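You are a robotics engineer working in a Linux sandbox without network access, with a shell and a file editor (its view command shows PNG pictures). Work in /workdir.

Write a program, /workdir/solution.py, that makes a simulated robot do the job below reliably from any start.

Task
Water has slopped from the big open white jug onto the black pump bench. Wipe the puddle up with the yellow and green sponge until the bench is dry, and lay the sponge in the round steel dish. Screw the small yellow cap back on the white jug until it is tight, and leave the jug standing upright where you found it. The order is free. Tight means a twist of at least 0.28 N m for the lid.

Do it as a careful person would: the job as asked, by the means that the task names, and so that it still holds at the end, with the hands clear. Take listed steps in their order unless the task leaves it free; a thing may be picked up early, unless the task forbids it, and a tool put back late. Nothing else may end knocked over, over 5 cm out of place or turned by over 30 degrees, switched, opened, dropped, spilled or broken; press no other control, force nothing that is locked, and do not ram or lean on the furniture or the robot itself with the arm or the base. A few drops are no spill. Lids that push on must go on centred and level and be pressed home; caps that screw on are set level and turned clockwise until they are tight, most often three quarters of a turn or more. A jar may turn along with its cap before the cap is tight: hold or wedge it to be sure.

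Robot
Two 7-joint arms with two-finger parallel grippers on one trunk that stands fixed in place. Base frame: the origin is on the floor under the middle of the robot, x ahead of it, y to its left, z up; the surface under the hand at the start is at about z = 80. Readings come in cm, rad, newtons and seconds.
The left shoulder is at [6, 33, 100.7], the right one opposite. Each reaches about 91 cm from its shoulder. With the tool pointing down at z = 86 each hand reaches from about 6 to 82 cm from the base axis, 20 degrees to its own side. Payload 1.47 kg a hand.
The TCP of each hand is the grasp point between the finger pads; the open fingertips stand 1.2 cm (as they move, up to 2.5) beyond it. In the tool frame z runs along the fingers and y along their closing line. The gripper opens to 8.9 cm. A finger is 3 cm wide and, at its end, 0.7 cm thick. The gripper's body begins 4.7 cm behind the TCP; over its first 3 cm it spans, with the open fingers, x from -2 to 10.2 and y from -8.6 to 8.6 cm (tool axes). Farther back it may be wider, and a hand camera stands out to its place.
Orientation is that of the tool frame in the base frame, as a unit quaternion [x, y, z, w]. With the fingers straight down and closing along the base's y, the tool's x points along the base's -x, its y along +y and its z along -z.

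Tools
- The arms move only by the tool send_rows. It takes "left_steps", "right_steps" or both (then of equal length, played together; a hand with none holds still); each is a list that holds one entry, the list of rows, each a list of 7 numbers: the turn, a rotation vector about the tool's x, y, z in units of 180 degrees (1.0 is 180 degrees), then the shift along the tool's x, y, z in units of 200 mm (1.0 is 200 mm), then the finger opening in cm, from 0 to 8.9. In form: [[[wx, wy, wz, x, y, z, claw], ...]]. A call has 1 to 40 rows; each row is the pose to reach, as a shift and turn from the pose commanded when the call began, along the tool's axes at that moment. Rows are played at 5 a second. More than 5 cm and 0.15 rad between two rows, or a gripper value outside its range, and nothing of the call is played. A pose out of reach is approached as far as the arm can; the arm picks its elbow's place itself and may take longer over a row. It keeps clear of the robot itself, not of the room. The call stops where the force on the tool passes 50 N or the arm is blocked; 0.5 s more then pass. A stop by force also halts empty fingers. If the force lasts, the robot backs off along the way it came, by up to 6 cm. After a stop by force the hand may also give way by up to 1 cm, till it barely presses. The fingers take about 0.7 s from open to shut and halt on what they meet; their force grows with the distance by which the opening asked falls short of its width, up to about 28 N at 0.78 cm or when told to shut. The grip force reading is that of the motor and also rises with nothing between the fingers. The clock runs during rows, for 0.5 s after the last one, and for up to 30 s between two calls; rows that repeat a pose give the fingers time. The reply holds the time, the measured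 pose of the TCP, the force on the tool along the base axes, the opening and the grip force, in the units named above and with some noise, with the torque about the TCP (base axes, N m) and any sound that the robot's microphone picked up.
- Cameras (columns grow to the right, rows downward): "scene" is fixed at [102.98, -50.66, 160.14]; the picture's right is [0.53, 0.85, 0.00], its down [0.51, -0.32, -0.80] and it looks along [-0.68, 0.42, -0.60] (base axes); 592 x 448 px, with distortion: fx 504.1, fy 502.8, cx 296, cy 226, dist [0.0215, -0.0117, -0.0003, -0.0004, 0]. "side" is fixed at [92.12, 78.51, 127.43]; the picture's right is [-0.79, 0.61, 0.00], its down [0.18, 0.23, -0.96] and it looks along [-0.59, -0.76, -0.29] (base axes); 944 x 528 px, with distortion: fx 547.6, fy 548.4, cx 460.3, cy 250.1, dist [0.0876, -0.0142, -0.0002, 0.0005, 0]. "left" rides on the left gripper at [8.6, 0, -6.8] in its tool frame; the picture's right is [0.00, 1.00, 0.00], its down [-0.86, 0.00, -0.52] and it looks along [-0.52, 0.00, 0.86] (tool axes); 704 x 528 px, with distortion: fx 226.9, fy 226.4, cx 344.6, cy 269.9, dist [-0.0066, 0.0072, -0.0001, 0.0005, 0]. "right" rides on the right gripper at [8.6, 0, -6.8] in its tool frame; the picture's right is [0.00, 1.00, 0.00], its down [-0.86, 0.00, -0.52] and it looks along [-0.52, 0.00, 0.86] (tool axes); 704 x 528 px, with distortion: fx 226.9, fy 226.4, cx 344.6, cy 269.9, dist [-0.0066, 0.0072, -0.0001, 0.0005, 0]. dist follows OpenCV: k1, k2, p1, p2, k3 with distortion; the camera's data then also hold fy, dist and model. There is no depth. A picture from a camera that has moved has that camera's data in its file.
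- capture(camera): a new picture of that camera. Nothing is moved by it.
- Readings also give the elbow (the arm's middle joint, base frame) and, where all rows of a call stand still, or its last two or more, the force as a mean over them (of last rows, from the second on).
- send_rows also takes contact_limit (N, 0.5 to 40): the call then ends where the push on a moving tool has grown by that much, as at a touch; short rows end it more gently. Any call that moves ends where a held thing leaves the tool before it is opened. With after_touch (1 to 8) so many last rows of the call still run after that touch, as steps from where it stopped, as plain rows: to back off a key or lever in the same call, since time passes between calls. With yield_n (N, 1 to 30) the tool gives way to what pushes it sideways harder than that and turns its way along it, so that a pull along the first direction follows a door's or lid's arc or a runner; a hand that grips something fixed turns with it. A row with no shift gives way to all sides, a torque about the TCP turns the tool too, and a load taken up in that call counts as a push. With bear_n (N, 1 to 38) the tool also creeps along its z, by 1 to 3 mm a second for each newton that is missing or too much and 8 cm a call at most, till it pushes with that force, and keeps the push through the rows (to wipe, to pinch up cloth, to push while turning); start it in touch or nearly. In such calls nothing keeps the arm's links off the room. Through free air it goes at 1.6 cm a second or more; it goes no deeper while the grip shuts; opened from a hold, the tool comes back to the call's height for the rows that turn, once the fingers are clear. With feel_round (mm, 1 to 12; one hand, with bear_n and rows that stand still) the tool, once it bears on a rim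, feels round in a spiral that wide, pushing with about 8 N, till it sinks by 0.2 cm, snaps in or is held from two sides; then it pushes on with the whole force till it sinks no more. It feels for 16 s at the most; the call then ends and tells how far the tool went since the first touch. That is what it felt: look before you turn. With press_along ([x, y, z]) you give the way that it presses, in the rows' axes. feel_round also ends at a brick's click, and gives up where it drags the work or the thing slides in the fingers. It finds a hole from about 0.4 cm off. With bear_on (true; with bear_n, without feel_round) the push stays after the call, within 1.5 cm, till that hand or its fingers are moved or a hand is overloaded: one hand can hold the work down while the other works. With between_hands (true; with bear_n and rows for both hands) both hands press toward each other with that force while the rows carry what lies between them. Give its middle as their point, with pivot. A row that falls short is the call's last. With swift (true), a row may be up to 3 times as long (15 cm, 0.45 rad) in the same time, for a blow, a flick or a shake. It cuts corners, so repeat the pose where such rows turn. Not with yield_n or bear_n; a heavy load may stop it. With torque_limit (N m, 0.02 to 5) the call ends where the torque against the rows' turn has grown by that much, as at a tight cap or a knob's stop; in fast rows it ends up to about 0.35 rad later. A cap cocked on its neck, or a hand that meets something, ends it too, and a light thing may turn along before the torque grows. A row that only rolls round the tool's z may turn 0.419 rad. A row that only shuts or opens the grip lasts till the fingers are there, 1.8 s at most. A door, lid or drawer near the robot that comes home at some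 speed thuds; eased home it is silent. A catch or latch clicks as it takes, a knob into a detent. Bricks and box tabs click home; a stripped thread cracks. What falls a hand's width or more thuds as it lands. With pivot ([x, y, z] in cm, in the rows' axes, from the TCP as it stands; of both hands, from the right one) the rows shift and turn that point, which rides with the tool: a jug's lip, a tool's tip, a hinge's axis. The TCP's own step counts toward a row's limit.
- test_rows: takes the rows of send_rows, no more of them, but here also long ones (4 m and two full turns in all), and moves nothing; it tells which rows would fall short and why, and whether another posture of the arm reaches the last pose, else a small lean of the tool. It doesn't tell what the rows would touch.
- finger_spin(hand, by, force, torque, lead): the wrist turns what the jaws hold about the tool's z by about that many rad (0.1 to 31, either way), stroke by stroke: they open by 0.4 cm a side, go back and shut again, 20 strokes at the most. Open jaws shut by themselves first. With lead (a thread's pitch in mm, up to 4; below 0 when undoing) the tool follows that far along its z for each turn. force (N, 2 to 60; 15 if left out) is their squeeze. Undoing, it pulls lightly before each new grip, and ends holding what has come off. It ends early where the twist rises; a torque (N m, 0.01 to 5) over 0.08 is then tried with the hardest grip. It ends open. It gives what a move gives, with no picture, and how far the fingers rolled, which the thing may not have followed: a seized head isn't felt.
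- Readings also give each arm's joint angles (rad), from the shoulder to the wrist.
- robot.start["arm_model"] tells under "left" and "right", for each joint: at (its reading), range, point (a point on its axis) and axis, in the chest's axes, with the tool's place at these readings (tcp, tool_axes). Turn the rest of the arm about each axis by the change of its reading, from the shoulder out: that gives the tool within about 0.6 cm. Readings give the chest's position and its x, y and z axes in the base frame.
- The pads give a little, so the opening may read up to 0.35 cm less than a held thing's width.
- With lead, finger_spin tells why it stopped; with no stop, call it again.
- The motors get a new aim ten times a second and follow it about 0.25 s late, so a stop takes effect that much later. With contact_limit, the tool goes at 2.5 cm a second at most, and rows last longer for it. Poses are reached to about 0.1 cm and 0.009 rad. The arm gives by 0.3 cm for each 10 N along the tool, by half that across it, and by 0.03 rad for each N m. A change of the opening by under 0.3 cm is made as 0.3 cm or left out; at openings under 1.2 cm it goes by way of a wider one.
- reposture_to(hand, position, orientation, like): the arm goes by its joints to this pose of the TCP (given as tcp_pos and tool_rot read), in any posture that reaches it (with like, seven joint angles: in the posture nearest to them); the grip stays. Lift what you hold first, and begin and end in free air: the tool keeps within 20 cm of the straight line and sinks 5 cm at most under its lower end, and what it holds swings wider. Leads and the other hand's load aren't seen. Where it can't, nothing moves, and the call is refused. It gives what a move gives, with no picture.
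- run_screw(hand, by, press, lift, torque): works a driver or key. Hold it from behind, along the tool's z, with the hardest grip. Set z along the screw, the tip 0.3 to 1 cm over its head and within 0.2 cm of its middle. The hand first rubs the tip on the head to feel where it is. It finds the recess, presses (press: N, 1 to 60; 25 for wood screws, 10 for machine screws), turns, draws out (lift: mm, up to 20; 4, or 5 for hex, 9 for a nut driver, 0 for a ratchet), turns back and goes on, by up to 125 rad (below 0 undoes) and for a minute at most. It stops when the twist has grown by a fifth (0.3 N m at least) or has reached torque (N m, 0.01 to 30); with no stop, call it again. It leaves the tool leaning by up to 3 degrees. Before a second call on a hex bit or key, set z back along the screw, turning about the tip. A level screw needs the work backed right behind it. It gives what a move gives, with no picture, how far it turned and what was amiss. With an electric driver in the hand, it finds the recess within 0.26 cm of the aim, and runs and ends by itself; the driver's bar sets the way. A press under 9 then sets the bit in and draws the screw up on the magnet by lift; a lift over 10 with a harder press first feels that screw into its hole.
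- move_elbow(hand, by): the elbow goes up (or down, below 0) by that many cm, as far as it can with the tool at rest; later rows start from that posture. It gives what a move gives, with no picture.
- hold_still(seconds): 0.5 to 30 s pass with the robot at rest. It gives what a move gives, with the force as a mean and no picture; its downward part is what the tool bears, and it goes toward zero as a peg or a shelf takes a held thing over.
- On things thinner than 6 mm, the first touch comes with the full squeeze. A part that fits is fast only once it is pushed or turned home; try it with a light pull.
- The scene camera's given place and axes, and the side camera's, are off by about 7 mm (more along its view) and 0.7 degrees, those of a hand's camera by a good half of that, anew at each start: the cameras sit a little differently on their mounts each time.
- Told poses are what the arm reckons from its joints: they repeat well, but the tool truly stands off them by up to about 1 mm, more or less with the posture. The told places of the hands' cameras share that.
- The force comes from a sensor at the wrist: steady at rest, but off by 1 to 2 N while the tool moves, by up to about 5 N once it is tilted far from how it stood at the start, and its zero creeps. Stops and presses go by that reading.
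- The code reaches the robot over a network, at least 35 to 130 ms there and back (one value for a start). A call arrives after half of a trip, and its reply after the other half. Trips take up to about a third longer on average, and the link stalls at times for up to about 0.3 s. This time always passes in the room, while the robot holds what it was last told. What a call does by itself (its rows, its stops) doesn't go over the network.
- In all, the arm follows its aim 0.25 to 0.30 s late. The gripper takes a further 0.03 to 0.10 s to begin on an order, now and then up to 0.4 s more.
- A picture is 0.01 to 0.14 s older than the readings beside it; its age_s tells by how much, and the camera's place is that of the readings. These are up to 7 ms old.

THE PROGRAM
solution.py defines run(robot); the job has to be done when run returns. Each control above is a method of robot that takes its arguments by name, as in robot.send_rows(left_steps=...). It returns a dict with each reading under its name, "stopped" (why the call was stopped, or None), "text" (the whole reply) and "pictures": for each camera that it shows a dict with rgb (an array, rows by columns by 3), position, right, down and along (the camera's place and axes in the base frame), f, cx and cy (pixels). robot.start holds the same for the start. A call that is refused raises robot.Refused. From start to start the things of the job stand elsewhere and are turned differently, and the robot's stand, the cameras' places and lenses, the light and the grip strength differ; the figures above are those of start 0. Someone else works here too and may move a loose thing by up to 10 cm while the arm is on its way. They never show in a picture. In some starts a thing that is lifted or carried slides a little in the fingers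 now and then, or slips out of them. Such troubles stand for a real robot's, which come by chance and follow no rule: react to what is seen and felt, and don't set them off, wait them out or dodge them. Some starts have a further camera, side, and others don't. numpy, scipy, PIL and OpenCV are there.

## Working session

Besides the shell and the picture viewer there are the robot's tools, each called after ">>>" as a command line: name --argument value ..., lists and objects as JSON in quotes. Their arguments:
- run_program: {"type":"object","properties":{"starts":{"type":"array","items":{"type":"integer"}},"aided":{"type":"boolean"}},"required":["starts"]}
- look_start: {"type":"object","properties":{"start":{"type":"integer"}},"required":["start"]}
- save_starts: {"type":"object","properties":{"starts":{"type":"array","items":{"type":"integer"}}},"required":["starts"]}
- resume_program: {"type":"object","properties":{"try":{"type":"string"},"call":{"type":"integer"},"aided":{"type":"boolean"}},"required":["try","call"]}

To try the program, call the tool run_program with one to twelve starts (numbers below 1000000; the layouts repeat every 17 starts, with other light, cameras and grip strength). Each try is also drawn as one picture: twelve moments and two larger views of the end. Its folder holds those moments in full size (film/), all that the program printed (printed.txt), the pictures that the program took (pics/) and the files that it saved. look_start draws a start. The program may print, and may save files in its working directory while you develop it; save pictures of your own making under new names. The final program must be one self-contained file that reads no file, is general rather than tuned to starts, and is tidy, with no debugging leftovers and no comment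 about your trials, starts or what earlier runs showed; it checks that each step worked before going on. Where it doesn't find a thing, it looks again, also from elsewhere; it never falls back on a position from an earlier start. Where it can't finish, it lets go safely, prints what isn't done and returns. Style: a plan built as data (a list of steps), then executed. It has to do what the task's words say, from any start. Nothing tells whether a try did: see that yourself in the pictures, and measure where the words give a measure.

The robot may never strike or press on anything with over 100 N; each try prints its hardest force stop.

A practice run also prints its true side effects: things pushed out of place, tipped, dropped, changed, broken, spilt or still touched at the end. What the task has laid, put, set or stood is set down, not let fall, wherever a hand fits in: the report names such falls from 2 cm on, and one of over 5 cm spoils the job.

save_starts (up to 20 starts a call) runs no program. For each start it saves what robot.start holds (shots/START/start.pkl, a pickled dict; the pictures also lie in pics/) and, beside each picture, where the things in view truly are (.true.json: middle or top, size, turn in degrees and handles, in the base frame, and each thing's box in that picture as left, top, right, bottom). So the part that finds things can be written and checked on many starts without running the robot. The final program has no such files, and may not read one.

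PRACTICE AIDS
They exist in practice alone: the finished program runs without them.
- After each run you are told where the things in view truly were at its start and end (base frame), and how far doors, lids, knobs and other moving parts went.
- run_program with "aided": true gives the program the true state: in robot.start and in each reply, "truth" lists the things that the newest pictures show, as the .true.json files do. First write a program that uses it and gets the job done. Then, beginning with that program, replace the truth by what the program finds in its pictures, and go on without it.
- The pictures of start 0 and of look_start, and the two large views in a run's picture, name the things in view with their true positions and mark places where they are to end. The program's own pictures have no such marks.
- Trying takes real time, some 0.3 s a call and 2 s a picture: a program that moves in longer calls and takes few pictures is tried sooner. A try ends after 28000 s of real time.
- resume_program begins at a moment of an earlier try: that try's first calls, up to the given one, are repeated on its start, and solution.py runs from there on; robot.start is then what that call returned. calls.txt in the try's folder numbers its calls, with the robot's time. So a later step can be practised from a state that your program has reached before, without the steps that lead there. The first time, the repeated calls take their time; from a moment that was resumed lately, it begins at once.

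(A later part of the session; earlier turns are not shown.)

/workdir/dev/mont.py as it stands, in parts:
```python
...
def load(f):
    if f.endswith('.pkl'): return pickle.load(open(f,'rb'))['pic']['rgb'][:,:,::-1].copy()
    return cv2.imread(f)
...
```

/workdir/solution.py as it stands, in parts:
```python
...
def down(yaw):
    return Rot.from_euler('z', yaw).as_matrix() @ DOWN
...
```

View /workdir/pics/a.png

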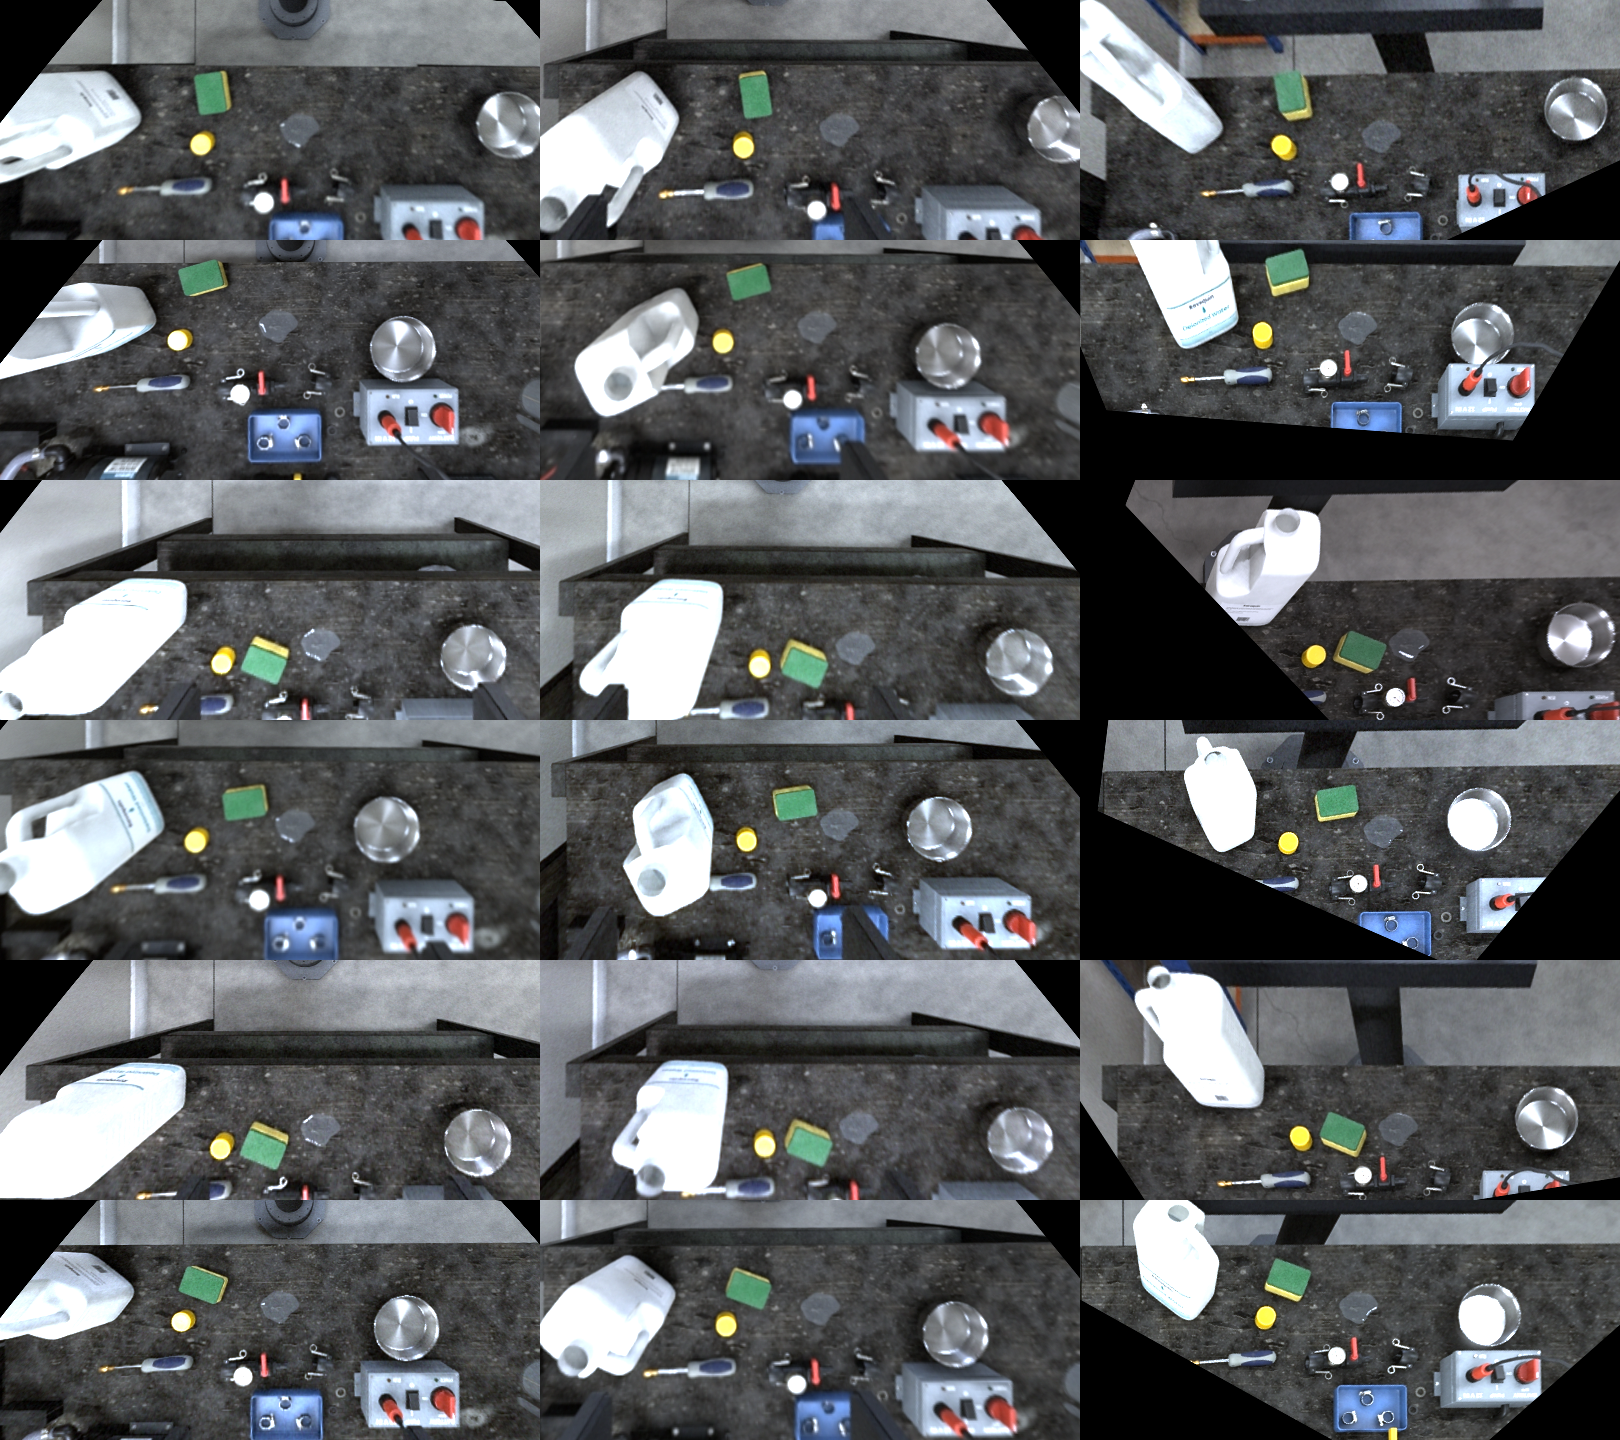

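```bash
cd /workdir; cat > dev/p_head.py <<'E'
import cv2
import numpy as np
from scipy import ndimage
from scipy.optimize import least_squares
from scipy.spatial.transform import Rotation

# Lengths are in cm, angles in rad, all in the base frame unless noted.
BENCH_Z = 80.0
CAP_RADIUS, CAP_HEIGHT = 2.38, 2.2
JUG_HALF, JUG_HEIGHT, MOUTH_RADIUS = np.array([8.5, 5.9]), 26.8, 1.95
SPONGE_HALF, SPONGE_HEIGHT = np.array([4.5, 3.0]), 3.2
DISH_RADIUS, DISH_HEIGHT = 7.25, 4.2
E
cat > dev/p_see.py <<'E'


# ---------------------------------------------------------------- geometry

def wrap(angle):
    return (angle + np.pi) % (2 * np.pi) - np.pi


def heading(angle):
    return np.stack([np.cos(angle), np.sin(angle)], axis=-1)


def turned(xy, angle):
    c, s = np.cos(angle), np.sin(angle)
    return np.asarray(xy) @ np.array([[c, s], [-s, c]])


def at_height(xy, z):
    xy = np.asarray(xy, float)[..., :2]
    return np.concatenate([xy, np.broadcast_to(z, xy.shape[:-1])[..., None]], axis=-1)


def circle(count):
    return heading(np.arange(count) * 2 * np.pi / count)


def box_distance(xy, centre, yaw, half):
    """Distance of points from a turned rectangle, below zero inside it."""
    out = np.abs(turned(np.asarray(xy) - centre, -yaw)) - half
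    return np.linalg.norm(np.maximum(out, 0), axis=-1) + np.minimum(out.max(axis=-1), 0)


class Grid:
    """Square cells on a level plane: rows run along x, columns along y."""

    def __init__(self, centre, half, step):
        self.step = step
        counts = np.round(np.broadcast_to(half, 2) / step).astype(int)
        axes = [c + step * np.arange(-n, n + 1) for c, n in zip(centre, counts)]
        self.xy = np.stack(np.meshgrid(*axes, indexing="ij"), axis=-1)

    def blur(self, image, sigma):
        return cv2.GaussianBlur(image.astype(np.float32), (0, 0), sigma / self.step)

    def ring_mean(self, image, inner, outer):
        n = int(outer / self.step) + 1
        radius = np.hypot(*np.mgrid[-n:n + 1, -n:n + 1]) * self.step
        kernel = ((radius >= inner) & (radius <= outer)).astype(np.float32)
        return cv2.filter2D(image.astype(np.float32), -1, kernel / kernel.sum())

    def shifted(self, image, offset):
        """The image's value at each cell's place plus the offset."""
        move = np.float32([[1, 0, -offset[1] / self.step], [0, 1, -offset[0] / self.step]])
        return cv2.warpAffine(image, move, image.shape[1::-1], borderMode=cv2.BORDER_REPLICATE)

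    def peak(self, score):
        cell = np.unravel_index(np.argmax(score), score.shape)
        return self.xy[cell], float(score[cell])


WORK_AREA = Grid((50, 0), (28, 72), 0.4)


class View:
    """One picture with its camera. Colours are given as multiples of the bench's colour."""

    def __init__(self, picture, on_hand, mount=np.zeros(6)):
        self.on_hand = on_hand
        self.matrix = np.array([[picture["f"], 0, picture["cx"]],
                                [0, picture.get("fy", picture["f"]), picture["cy"]], [0, 0, 1.0]])
        self.dist = np.asarray(picture.get("dist", np.zeros(5)), float)
        self.told_place = np.asarray(picture["position"], float)
        self.told_axes = np.array([picture[k] for k in ("right", "down", "along")], float).T
        self.set_mount(mount)
        self.raw = self.rgb = np.asarray(picture["rgb"], np.float32)
        colours, seen = self.sample(at_height(WORK_AREA.xy[20:-20:3, 30:-30:3], BENCH_Z))
        colours = colours[seen] if seen.sum() > 50 else self.raw[::8, ::8].reshape(-1, 3)
        self.rgb = self.raw / np.maximum(np.percentile(colours, 35, axis=0), 5).astype(np.float32)

    def set_mount(self, mount):
        """Correct the told camera pose by a shift and a rotation vector in its own axes."""
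        self.place = self.told_place + self.told_axes @ mount[:3]
        self.axes = self.told_axes @ Rotation.from_rotvec(mount[3:]).as_matrix()

    def project(self, points):
        """Pixels of the points, and which of them are in the picture and clear of the hand."""
        local = (np.asarray(points, float) - self.place) @ self.axes
        depth = np.maximum(local[..., 2], 1e-3)
        x, y = np.clip(local[..., 0] / depth, -2, 2), np.clip(local[..., 1] / depth, -2, 2)
        k1, k2, p1, p2, k3 = self.dist
        r2 = x * x + y * y
        gain = 1 + r2 * (k1 + r2 * (k2 + r2 * k3))
        u = (x * gain + 2 * p1 * x * y + p2 * (r2 + 2 * x * x)) * self.matrix[0, 0] + self.matrix[0, 2]
        v = (y * gain + 2 * p2 * x * y + p1 * (r2 + 2 * y * y)) * self.matrix[1, 1] + self.matrix[1, 2]
        height, width = self.raw.shape[:2]
        seen = (local[..., 2] > 1) & (u > 1) & (u < width - 2) & (v > 1) & (v < height - 2)
        seen &= (y < 0.25) if self.on_hand else (r2 < 1.2)
        return np.stack([u, v], axis=-1), seen

    def rays(self, pixels):
        """Directions of the pixels in the camera's own axes."""
        flat = cv2.undistortPoints(np.asarray(pixels, float).reshape(-1, 1, 2), self.matrix, self.dist)
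        return at_height(flat.reshape(-1, 2), 1.0)

    def hit(self, rays, z):
        rays = rays @ self.axes.T
        return (self.place + rays * (z - self.place[2]) / rays[:, 2:])[:, :2]

    def sample(self, points):
        pixels, seen = self.project(points)
        pixels = pixels.astype(np.float32).reshape(-1, seen.shape[-1], 2)
        colours = cv2.remap(self.rgb, pixels, None, cv2.INTER_LINEAR, borderMode=cv2.BORDER_REPLICATE)
        return colours.reshape(*seen.shape, 3), seen

    def top(self, grid, height=0.0):
        """The picture as seen from above, on the plane at this height over the bench."""
        return self.sample(at_height(grid.xy, BENCH_Z + height))


# ---------------------------------------------------------------- finding things

def brightness(rgb):
    return np.log(rgb.mean(axis=-1) + 0.1)


def yellowness(rgb):
    return (np.minimum(rgb[..., 0], rgb[..., 1]) - rgb[..., 2]) / (rgb.max(axis=-1) + 0.5)


def greenness(rgb):
    return (rgb[..., 1] - np.maximum(rgb[..., 0], rgb[..., 2])) / (rgb.max(axis=-1) + 0.3)


def vote(views, grid, rate):
    """Mean of rate(view) -> (score, seen) over the views that see each cell."""
    scores, seen = map(np.array, zip(*(rate(view) for view in views)))
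    return (scores * seen).sum(axis=0) / np.maximum(seen.sum(axis=0), min(len(views), 1.5))


def spot_cap(views, grid=WORK_AREA):
    def rate(view):
        rgb, seen = view.top(grid, 0.6 * CAP_HEIGHT)
        yellow, green = yellowness(rgb) > 0.25, greenness(rgb) > 0.15
        around = grid.ring_mean(yellow, 3.8, 4.8) + grid.ring_mean(green, 2.0, 3.6)
        return grid.ring_mean(yellow, 0, 1.9) - around, seen

    place, score = grid.peak(vote(views, grid, rate))
    return place if score > 0.55 else None


def spot_dish(views, grid=WORK_AREA):
    def rate(view):
        rgb, seen = view.top(grid, DISH_HEIGHT)
        light = grid.blur(np.minimum(brightness(rgb), 1.0), 0.4)
        steps = [grid.shifted(light, (DISH_RADIUS - 1.0) * way) - grid.shifted(light, (DISH_RADIUS + 0.9) * way)
                 for way in circle(24)]
        return np.clip(steps, -0.2, 0.5).mean(axis=0), seen

    place, score = grid.peak(vote(views, grid, rate))
    return place, score


def spot_jug(views, grid=WORK_AREA):
    """Where a tall white column stands in all views at once."""
    total, count = 0, 0
    for view in views:
        layers = [view.top(grid, height) for height in (2, 7, 12, 17, 22)]
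        white = [np.where(seen, np.minimum(rgb.min(axis=-1), 4.5), np.inf) for rgb, seen in layers]
        total = np.minimum(total, np.min(white, axis=0)) if np.ndim(total) else np.min(white, axis=0)
        count = count + np.mean([seen for _, seen in layers], axis=0)
    solid = (total > 1.9) & (count > 1.5)
    score = grid.ring_mean(solid, 0, 7.0)
    place, best = grid.peak(grid.blur(score, 1.0))
    return place, best


def find_sponge(view, grid):
    """Middle and long axis of the sponge's green top."""
    rgb, seen = view.top(grid, SPONGE_HEIGHT)
    green = grid.blur(greenness(rgb), 0.15) > 0.12
    labels, count = ndimage.label(ndimage.binary_opening(green & seen, iterations=2))
    best, least = None, 1.6
    for label in range(1, count + 1):
        cells = grid.xy[labels == label]
        if len(cells) * grid.step ** 2 < 30:
            continue
        centre, size, degrees = cv2.minAreaRect(cells.astype(np.float32))
        misfit = np.abs(np.sort(size)[::-1] + grid.step - 2 * SPONGE_HALF).sum()
        if misfit < least:
            best, least = (np.array(centre), np.radians(degrees + 90 * (size[1] > size[0]))), misfit
    return best


def rate_wetness(view, grid):
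    """Water is lighter and bluer than the bench, but far darker than any of the things on it."""
    rgb, seen = view.top(grid)
    smooth = grid.blur(rgb, 0.5)
    blue = np.log((smooth[..., 2] + 0.05) / (smooth[..., 0] + 0.05))
    return brightness(smooth), blue, seen
E
cat > dev/data.py <<'E'
import json,pickle,glob,numpy as np
OFF={0:(0,0),1:(10,0),2:(5,0),3:(15,0),4:(15,0),5:(5,-5),6:(0,-10),7:(10,-5),8:(20,0),9:(10,-5),10:(5,-5),11:(5,-10),12:(10,0),13:(5,-5),14:(10,-5),15:(5,0),16:(5,-10)}
def start(s):
    d=pickle.load(open(f'shots/{s}/start.pkl','rb')); th={}
    for c in d['pictures']:
        for t in json.load(open(f'shots/{s}/pics/000_{c}.true.json'))['things']: th[t['name']]=t
    return d,th
def spyaw(t):
    c=np.array(t['corners'])[:,:2]; e=max([c[1]-c[0],c[2]-c[1]],key=np.linalg.norm); return np.arctan2(e[1],e[0])
E
cat > dev/t4.py <<'E'
import sys,time; sys.path.insert(0,'dev')
exec(open('dev/p_head.py').read()+open('dev/p_see.py').read())
from data import *
np.set_printoptions(precision=1,suppress=True)
for s in range(57):
    d,th=start(s); t0=time.time()
    V=[View(d['pictures'][c],c in('left','right')) for c in ('left','right','scene')]
    cap=spot_cap(V); di,ds=spot_dish(V); j,js=spot_jug(V)
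    sp=[find_sponge(v,Grid((50,0),(28,60),0.25)) for v in V]
    e=['None' if p is None else '%.1f/%.0f'%(np.linalg.norm(p[0]-th['sponge']['centre'][:2]),np.degrees(wrap(2*(p[1]-spyaw(th['sponge'])))/2)) for p in sp]
    print(s,s%17,'cap',cap,'dish %.1f %.2f'%(np.linalg.norm(di-th['steel parts dish']['centre'][:2]),ds),'jug %.1f %.2f'%(np.linalg.norm(j-th['water jug']['centre'][:2]),js),*e)
E
python3 dev/t4.py
```

```text
0 0 cap [ 47.2 -14.4] dish 0.7 0.44 jug 1.1 0.57 None None None
1 1 cap [ 56.4 -14.4] dish 0.1 0.46 jug 40.7 1.00 None None None
2 2 cap [ 51.6 -24.8] dish 0.8 0.50 jug 34.1 1.00 None None 0.6/3
3 3 cap [ 62.  -28.4] dish 0.1 0.38 jug 3.6 0.47 None None None
4 4 cap [ 62.  -19.2] dish 0.5 0.43 jug 46.4 1.00 None None None
5 5 cap [ 51.6 -18.8] dish 0.6 0.46 jug 98.5 0.92 None None None
6 6 cap [ 46.  -23.6] dish 1.0 0.46 jug 0.9 0.72 0.2/-0 None None
7 7 cap [ 56.8 -18.8] dish 0.2 0.44 jug 27.8 0.72 None None None
8 8 cap [ 67.2 -14. ] dish 0.2 0.45 jug 2.0 0.76 None None None
9 9 cap [ 56.8 -18.8] dish 1.0 0.34 jug 1.3 0.55 None None None
10 10 cap [ 52.8 -18.8] dish 30.4 0.29 jug 104.3 0.81 None None None
11 11 cap [ 52. -24.] dish 0.4 0.42 jug 29.8 0.97 None None None
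12 12 cap [ 52.4 -14. ] dish 0.6 0.40 jug 40.5 0.94 None None None
13 13 cap [ 53.2 -18. ] dish 0.5 0.40 jug 2.1 0.69 None None 2.8/1
14 14 cap [ 58.  -18.8] dish 0.6 0.44 jug 28.8 0.95 None None None
15 15 cap [ 51.6 -18.8] dish 0.4 0.44 jug 25.4 1.00 None None None
16 16 cap [ 52.4 -24. ] dish 0.7 0.45 jug 2.0 0.65 0.6/1 None 1.4/1
17 0 cap [ 46.8 -14.4] dish 0.2 0.46 jug 1.3 0.73 None None None
18 1 cap [ 56.4 -13.6] dish 0.5 0.42 jug 1.1 0.65 None None None
19 2 cap [ 50. -24.] dish 1.3 0.39 jug 2.5 0.73 0.8/1 None None
20 3 cap [ 60.4 -28. ] dish 0.1 0.38 jug 2.6 0.64 None None None
21 4 cap [ 62.4 -19.2] dish 1.3 0.36 jug 1.4 0.69 None None None
22 5 cap [ 52.4 -19.2] dish 0.5 0.48 jug 101.2 0.88 None None None
23 6 cap [ 46.8 -23.6] dish 1.1 0.47 jug 1.2 0.68 None None None
24 7 cap [ 57.6 -18.4] dish 0.7 0.39 jug 100.6 0.95 None None None
25 8 cap [ 66.8 -13.6] dish 0.7 0.44 jug 2.0 0.71 None 0.8/0 None
26 9 cap [ 57.2 -19.6] dish 0.3 0.37 jug 22.5 0.99 None None None
27 10 cap [ 52.  -18.8] dish 1.0 0.39 jug 1.6 0.63 None None 0.7/1
28 11 cap [ 52.  -23.6] dish 0.4 0.49 jug 29.8 0.98 None None None
29 12 cap [ 52.  -13.6] dish 0.1 0.45 jug 40.5 1.00 None None None
30 13 cap [ 51.6 -19.6] dish 0.6 0.36 jug 80.1 0.66 None None None
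31 14 cap [ 56.8 -18.8] dish 0.1 0.40 jug 34.1 0.93 None None None
32 15 cap [ 51.6 -18.8] dish 0.2 0.44 jug 23.1 0.88 None None None
33 16 cap [ 52.  -24.4] dish 0.4 0.40 jug 2.0 0.69 None None 1.6/-1
34 0 cap [ 47.2 -14.8] dish 0.4 0.47 jug 33.5 0.98 None None None
35 1 cap [ 57.2 -13.2] dish 0.9 0.49 jug 41.1 1.00 None None None
36 2 cap [ 52. -24.] dish 0.4 0.49 jug 0.9 0.71 None None None
37 3 cap [ 61.2 -29.6] dish 0.6 0.46 jug 40.9 1.00 None None 1.5/0
38 4 cap [ 62.4 -19.6] dish 0.6 0.33 jug 0.8 0.79 None None None
39 5 cap [ 51.6 -18.4] dish 0.6 0.43 jug 28.1 0.95 None None None
40 6 cap [ 46.4 -24. ] dish 0.2 0.46 jug 1.6 0.74 None None None
41 7 cap [ 57.6 -19.2] dish 0.4 0.37 jug 91.8 0.47 None None None
42 8 cap [ 66.4 -14. ] dish 0.7 0.35 jug 1.8 0.79 None None None
43 9 cap [ 56.8 -18.8] dish 0.3 0.37 jug 30.2 0.88 None None None
44 10 cap [ 51.2 -19.2] dish 0.6 0.40 jug 33.8 1.00 None None None
45 11 cap [ 51.6 -23.2] dish 0.4 0.42 jug 29.8 1.00 None None None
46 12 cap [ 52.4 -13.6] dish 0.6 0.43 jug 40.5 0.84 None None None
47 13 cap [ 52.  -19.2] dish 0.4 0.43 jug 86.2 0.87 None None None
48 14 cap [ 56.8 -19.6] dish 1.2 0.42 jug 39.1 0.59 None None None
49 15 cap [ 52.  -18.4] dish 0.4 0.47 jug 19.0 0.96 None None None
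50 16 cap [ 51.6 -23.6] dish 0.5 0.45 jug 0.6 0.75 None None None
51 0 cap [ 46.4 -14.4] dish 0.8 0.35 jug 0.9 0.72 None None None
52 1 cap [ 56.4 -14.8] dish 0.5 0.42 jug 83.1 0.99 None None None
53 2 cap [ 52. -24.] dish 0.3 0.44 jug 0.3 0.69 None None None
54 3 cap [ 61.6 -29.2] dish 0.5 0.48 jug 2.9 0.53 None None None
55 4 cap [ 61.6 -18.4] dish 0.7 0.48 jug 77.9 1.00 None None 0.8/-0
56 5 cap [ 52.8 -20. ] dish 0.9 0.41 jug 7.6 0.40 None None None
```

```bash
cd /workdir; python3 - <<'E'
s=open('dev/p_see.py').read()
a=s.index('def spot_jug'); b=s.index('def rate_wetness')
s=s[:a]+'''def spot_jug(views, grid=WORK_AREA):
    """Where a tall white column stands on the dark bench in all views at once."""
    layers = [view.top(grid, height) for view in views for height in (1.5, 6, 11, 16, 21)]
    light = np.array([brightness(rgb) for rgb, _ in layers])
    seen = np.array([seen for _, seen in layers])
    solid = np.where(seen, light, np.inf).min(axis=0) > 0.6
    white = (np.clip(light - 0.9, 0, 0.6) / 0.6 * seen).sum(axis=0) / np.maximum(seen.sum(axis=0), 8)
    score = grid.ring_mean(solid * white, 0, 6.5) - 0.7 * grid.ring_mean(solid, 11, 15)
    return grid.peak(grid.blur(score, 1.0))


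def find_sponge(view, grid):
    """Middle and long axis of the sponge's green top."""
    rgb, seen = view.top(grid, SPONGE_HEIGHT - 0.3)
    rgb = grid.blur(rgb, 0.15)
    green = rgb[..., 1] - (rgb[..., 0] + np.maximum(rgb[..., 0], rgb[..., 2])) / 2
    labels, count = ndimage.label(ndimage.binary_opening((greenness(rgb) > 0.12) & seen, iterations=2))
    best, least = None, 2.0
    for label in range(1, count + 1):
        patch = labels == label
        if patch.sum() * grid.step ** 2 < 30:
            continue
        cells = grid.xy[patch & (green > 0.5 * np.median(green[patch]))]
        centre, size, degrees = cv2.minAreaRect(cells.astype(np.float32))
        misfit = np.abs(np.sort(size)[::-1] - 2 * SPONGE_HALF).sum()
        if misfit < least:
            best, least = (np.array(centre), np.radians(degrees + 90 * (size[1] > size[0])), size), misfit
    return best


'''+s[b:]
open('dev/p_see.py','w').write(s)
E
python3 dev/t4.py | awk '{$3="";$4="";print}' | sed 's/ *[-0-9. ]*\] dish/ dish/' | paste - - | cut -c1-170
```

```text
 dish 0.7 0.44 jug 1.1 0.49 0.3/0 0.9/-1 1.7/-0	 dish 0.1 0.46 jug 1.1 0.67 0.6/0 0.4/-0 1.2/0
 dish 0.8 0.50 jug 2.4 0.57 0.6/1 0.9/1 0.7/2	 dish 0.1 0.38 jug 2.9 0.53 0.6/0 0.2/-2 2.6/-0
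 dish 0.5 0.43 jug 1.4 0.72 0.5/-0 0.5/1 0.2/0	 dish 0.6 0.46 jug 0.3 0.70 0.3/0 0.0/-0 1.2/0
 dish 1.0 0.46 jug 1.1 0.68 0.2/-0 0.6/0 0.6/1	 dish 0.2 0.44 jug 1.1 0.56 0.4/0 0.2/-0 0.6/-2
 dish 0.2 0.45 jug 1.5 0.75 0.4/-1 0.1/-1 0.5/-1	 dish 1.0 0.34 jug 1.3 0.51 0.5/-0 0.7/-0 1.8/-1
 dish 30.4 0.29 jug 1.4 0.44 0.6/-1 0.3/-1 2.9/0	 dish 0.4 0.42 jug 1.8 0.52 0.6/1 0.5/0 0.7/1
 dish 0.6 0.40 jug 0.5 0.69 0.6/-0 0.3/0 0.9/0	 dish 0.5 0.40 jug 2.4 0.68 0.6/0 0.4/1 3.1/2
 dish 0.6 0.44 jug 2.6 0.66 0.3/-0 0.3/0 2.7/1	 dish 0.4 0.44 jug 1.6 0.38 0.7/-3 0.5/-3 1.0/-3
 dish 0.7 0.45 jug 2.9 0.56 0.6/1 0.3/1 1.5/1	 dish 0.2 0.46 jug 1.3 0.64 0.5/-0 0.4/1 0.8/0
 dish 0.5 0.42 jug 1.1 0.61 0.1/0 0.4/1 1.7/1	 dish 1.3 0.39 jug 2.3 0.62 0.8/1 0.8/1 2.4/1
 dish 0.1 0.38 jug 2.4 0.60 0.4/0 0.3/-1 2.1/-1	 dish 1.3 0.36 jug 0.6 0.68 0.0/2 0.5/-0 1.6/-0
 dish 0.5 0.48 jug 2.1 0.62 0.3/-1 0.9/-1 0.8/0	 dish 1.1 0.47 jug 2.1 0.61 0.7/0 0.4/-0 0.3/-1
 dish 0.7 0.39 jug 1.7 0.54 0.3/1 0.7/0 1.6/0	 dish 0.7 0.44 jug 2.3 0.70 0.4/0 0.5/0 0.7/-0
 dish 0.3 0.37 jug 3.0 0.48 0.2/-0 0.5/0 1.6/0	 dish 1.0 0.39 jug 2.9 0.54 0.8/-1 0.3/-1 0.4/0
 dish 0.4 0.49 jug 2.1 0.39 0.3/0 0.5/0 1.6/0	 dish 0.1 0.45 jug 0.6 0.52 0.7/-0 0.4/-1 0.2/0
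 dish 0.6 0.36 jug 1.7 0.62 1.0/0 0.5/-1 1.6/-0	 dish 0.1 0.40 jug 2.4 0.61 0.4/0 0.6/0 1.2/-1
 dish 0.2 0.44 jug 0.6 0.44 0.7/-3 0.2/-3 0.5/2	 dish 0.4 0.40 jug 2.7 0.61 0.2/1 0.4/1 1.5/-1
 dish 0.4 0.47 jug 1.9 0.57 0.3/-1 0.2/-0 1.7/0	 dish 0.9 0.49 jug 2.0 0.62 0.5/1 0.5/1 0.4/0
 dish 0.4 0.49 jug 0.9 0.71 0.3/1 0.4/1 0.1/2	 dish 0.6 0.46 jug 1.9 0.64 0.7/-0 0.8/0 1.1/-1
 dish 0.6 0.33 jug 0.9 0.83 0.5/0 0.9/-0 1.2/-0	 dish 0.6 0.43 jug 0.3 0.50 0.2/-0 0.6/-2 1.9/-1
 dish 0.2 0.46 jug 1.9 0.62 0.6/-0 0.9/-1 1.0/1	 dish 0.4 0.37 jug 1.3 0.55 0.7/-0 0.4/-1 0.9/0
 dish 0.7 0.35 jug 1.1 0.69 1.1/0 1.0/-1 2.1/0	 dish 0.3 0.37 jug 2.0 0.53 0.8/-1 0.6/0 1.4/-1
 dish 0.6 0.40 jug 2.2 0.48 0.4/0 0.5/1 1.8/-0	 dish 0.4 0.42 jug 1.2 0.50 0.9/1 0.9/1 1.7/-1
 dish 0.6 0.43 jug 0.6 0.52 0.6/-0 0.3/-0 0.7/1	 dish 0.4 0.43 jug 1.5 0.69 1.4/-0 0.7/0 1.2/1
 dish 1.2 0.42 jug 2.1 0.63 0.3/0 1.0/-0 1.0/1	 dish 0.4 0.47 jug 1.0 0.38 0.2/-3 0.7/-3 1.3/-0
 dish 0.5 0.45 jug 0.8 0.67 0.2/-0 0.5/2 1.5/2	 dish 0.8 0.35 jug 0.6 0.64 0.9/-1 0.3/-0 2.3/1
 dish 0.5 0.42 jug 0.6 0.51 0.5/0 0.6/1 2.3/-0	 dish 0.3 0.44 jug 0.3 0.57 0.6/1 0.7/1 1.1/0
 dish 0.5 0.48 jug 2.9 0.47 0.3/0 0.4/-2 0.7/0	 dish 0.7 0.48 jug 1.7 0.77 0.7/1 0.4/1 0.8/0
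 dish 0.9 0.41 jug 4.6 0.22 0.6/-1 0.7/-2 2.0/-0	
```

```bash
cd /workdir; cat > dev/p_hand.py <<'E'


# ---------------------------------------------------------------- moving

class Trouble(Exception):
    """A step did not work out."""


def pointing_down(yaw):
    return Rotation.from_euler("z", yaw).as_matrix() @ np.diag([-1.0, 1.0, -1.0])


class Link:
    """The robot and its newest readings."""

    def __init__(self, robot):
        self.robot, self.readings = robot, dict(robot.start)

    def call(self, control, **arguments):
        try:
            reply = getattr(self.robot, control)(**arguments)
        except self.robot.Refused as refusal:
            raise Trouble(f"{control} was refused: {refusal}") from refusal
        self.readings.update(reply)
        return reply


class Hand:
    """One arm with its fingers pointing down. At yaw 0 its camera is on the robot's side."""

    WRIST_RANGE = 2.75

    def __init__(self, link, name):
        self.link, self.name = link, name
        self.side = 1 if name == "left" else -1
        self.opening = min(self.read("gripper_width"), OPEN)
        self.mount = np.zeros(6)

    def read(self, name):
        return np.array(self.link.readings[f"{self.name}_{name}"], float)

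    @property
    def place(self):
        return self.read("tcp_pos")

    @property
    def axes(self):
        return Rotation.from_quat(self.read("tool_rot")).as_matrix()

    @property
    def yaw(self):
        """The yaw, counted on past a half turn as the wrist joint goes."""
        near = self.middle_yaw(self.place) + self.side * self.read("joint angles")[6]
        return near + wrap(np.arctan2(-self.axes[1, 0], -self.axes[0, 0]) - near)

    def middle_yaw(self, place):
        """The yaw at which the wrist joint is in the middle of its range."""
        return np.arctan2(place[1] - self.side * SHOULDER[1], place[0] - SHOULDER[0]) + self.side * np.pi

    def usable_yaws(self, place, yaws):
        middle = self.middle_yaw(place)
        yaws = middle + wrap(np.asarray(yaws, float) - middle)
        return yaws[np.abs(yaws - middle) <= self.WRIST_RANGE]

    def play(self, poses, **options):
        """Go through poses (place, axes); returns why the robot stopped early, or None."""
        for first in range(0, len(poses), 40):
            place, axes = self.place, self.axes
            rows = [[*Rotation.from_matrix(axes.T @ turn).as_rotvec() / np.pi, *(spot - place) @ axes / 20,
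                     self.opening] for spot, turn in poses[first:first + 40]]
            steps = {f"{self.name}_steps": [np.array(rows, float).tolist()]}
            stopped = self.link.call("send_rows", **steps, **options)["stopped"]
            if stopped:
                return stopped
        return None

    def line(self, place=None, yaw=None, step=4.0, turn=0.14, rest=0):
        start, start_yaw = self.place, self.yaw
        shift = np.zeros(3) if place is None else np.asarray(place, float) - start
        roll = 0.0 if yaw is None else yaw - start_yaw
        count = int(max(np.linalg.norm(shift) / step, abs(roll) / turn)) + 1
        parts = np.minimum(np.arange(1, count + rest + 1) / count, 1)
        return [(start + part * shift, pointing_down(start_yaw + part * roll)) for part in parts]

    def move(self, place, yaw=None, step=4.0, rest=2):
        """A straight move through free air."""
        stopped = self.play(self.line(place, yaw, step, rest=rest))
        if stopped or np.linalg.norm(self.place - place) > 1.0:
            raise Trouble(f"the {self.name} hand did not reach {np.round(place, 1)}: {stopped}")

    def rise(self, z, step=4.0):
        if self.place[2] < z - 0.3:
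            self.move(at_height(self.place, z), step=step, rest=0)

    def travel(self, place, yaw, over, step=4.0):
        """Up to a clear height, across, and down."""
        self.rise(over, step)
        self.move(at_height(place, max(over, place[2])), yaw, step, rest=2 * (place[2] >= over))
        if place[2] < over:
            self.move(place, yaw, step)

    def look(self):
        reply = self.link.call("capture", camera=self.name)
        return View(reply["pictures"][self.name], True, self.mount)
E
cat >> dev/p_head.py <<'E'
SHOULDER = np.array([6.0, 33.0])
OPEN, CAMERA_OFFSET = 8.9, 8.6
E
cat > dev/e6.py <<'E'

import pickle
def run(robot):
    link=Link(robot); L,R=Hand(link,'left'),Hand(link,'right')
    V=[View(robot.start['pictures'][c],c in('left','right')) for c in ('left','right','scene')]
    cap=spot_cap(V); dish,_=spot_dish(V); jug,_=spot_jug(V)
    T={t['name']:t for t in robot.start['truth']}
    dish=np.array(T['steel parts dish']['centre'][:2]); sp=np.array(T['sponge']['centre'][:2])
    log=[]
    def shot(h,tag):
        r=link.call('capture',camera=h.name)
        log.append((tag,r['pictures'][h.name],{t['name']:t for t in r['truth'] if t['name'] in ('lid','sponge','water jug','steel parts dish')},h.place,h.axes))
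    L.travel([30,38,122],L.middle_yaw([30,38])-2.5,122)
    a=R.middle_yaw(jug)
    R.travel([*(jug+8.6*heading(a)),118],a,118); shot(R,'jug')
    a+=1.3
    R.travel([*(jug+8.6*heading(a)),116],a,116); shot(R,'jug')
    R.travel([*cap,114],-np.pi/2,114); shot(R,'cap')
    R.travel([*cap,114],-np.pi,114); shot(R,'cap')
    R.travel([*cap,92],-np.pi/2,114); shot(R,'caplow')
    R.travel([28,-40,125],-np.pi/2,114)
    L.travel([48,5,114],0,114); shot(L,'pud')
    L.travel([*sp,112],np.pi/2,112); shot(L,'sp')
    pud=cap+[-3,24]
    L.travel([*(pud+[6,0]),98],0,112); shot(L,'pudlow')
    a=L.middle_yaw(dish)-2.6
    L.travel([*(dish+4*heading(a)),106],a,106); shot(L,'dish')
    L.travel([*dish,97],a,97); shot(L,'dish')
    pickle.dump(log,open('log.pkl','wb'))
E
cat dev/p_head.py dev/p_see.py dev/p_hand.py dev/e6.py > solution.py
```

```text
(no output)
```

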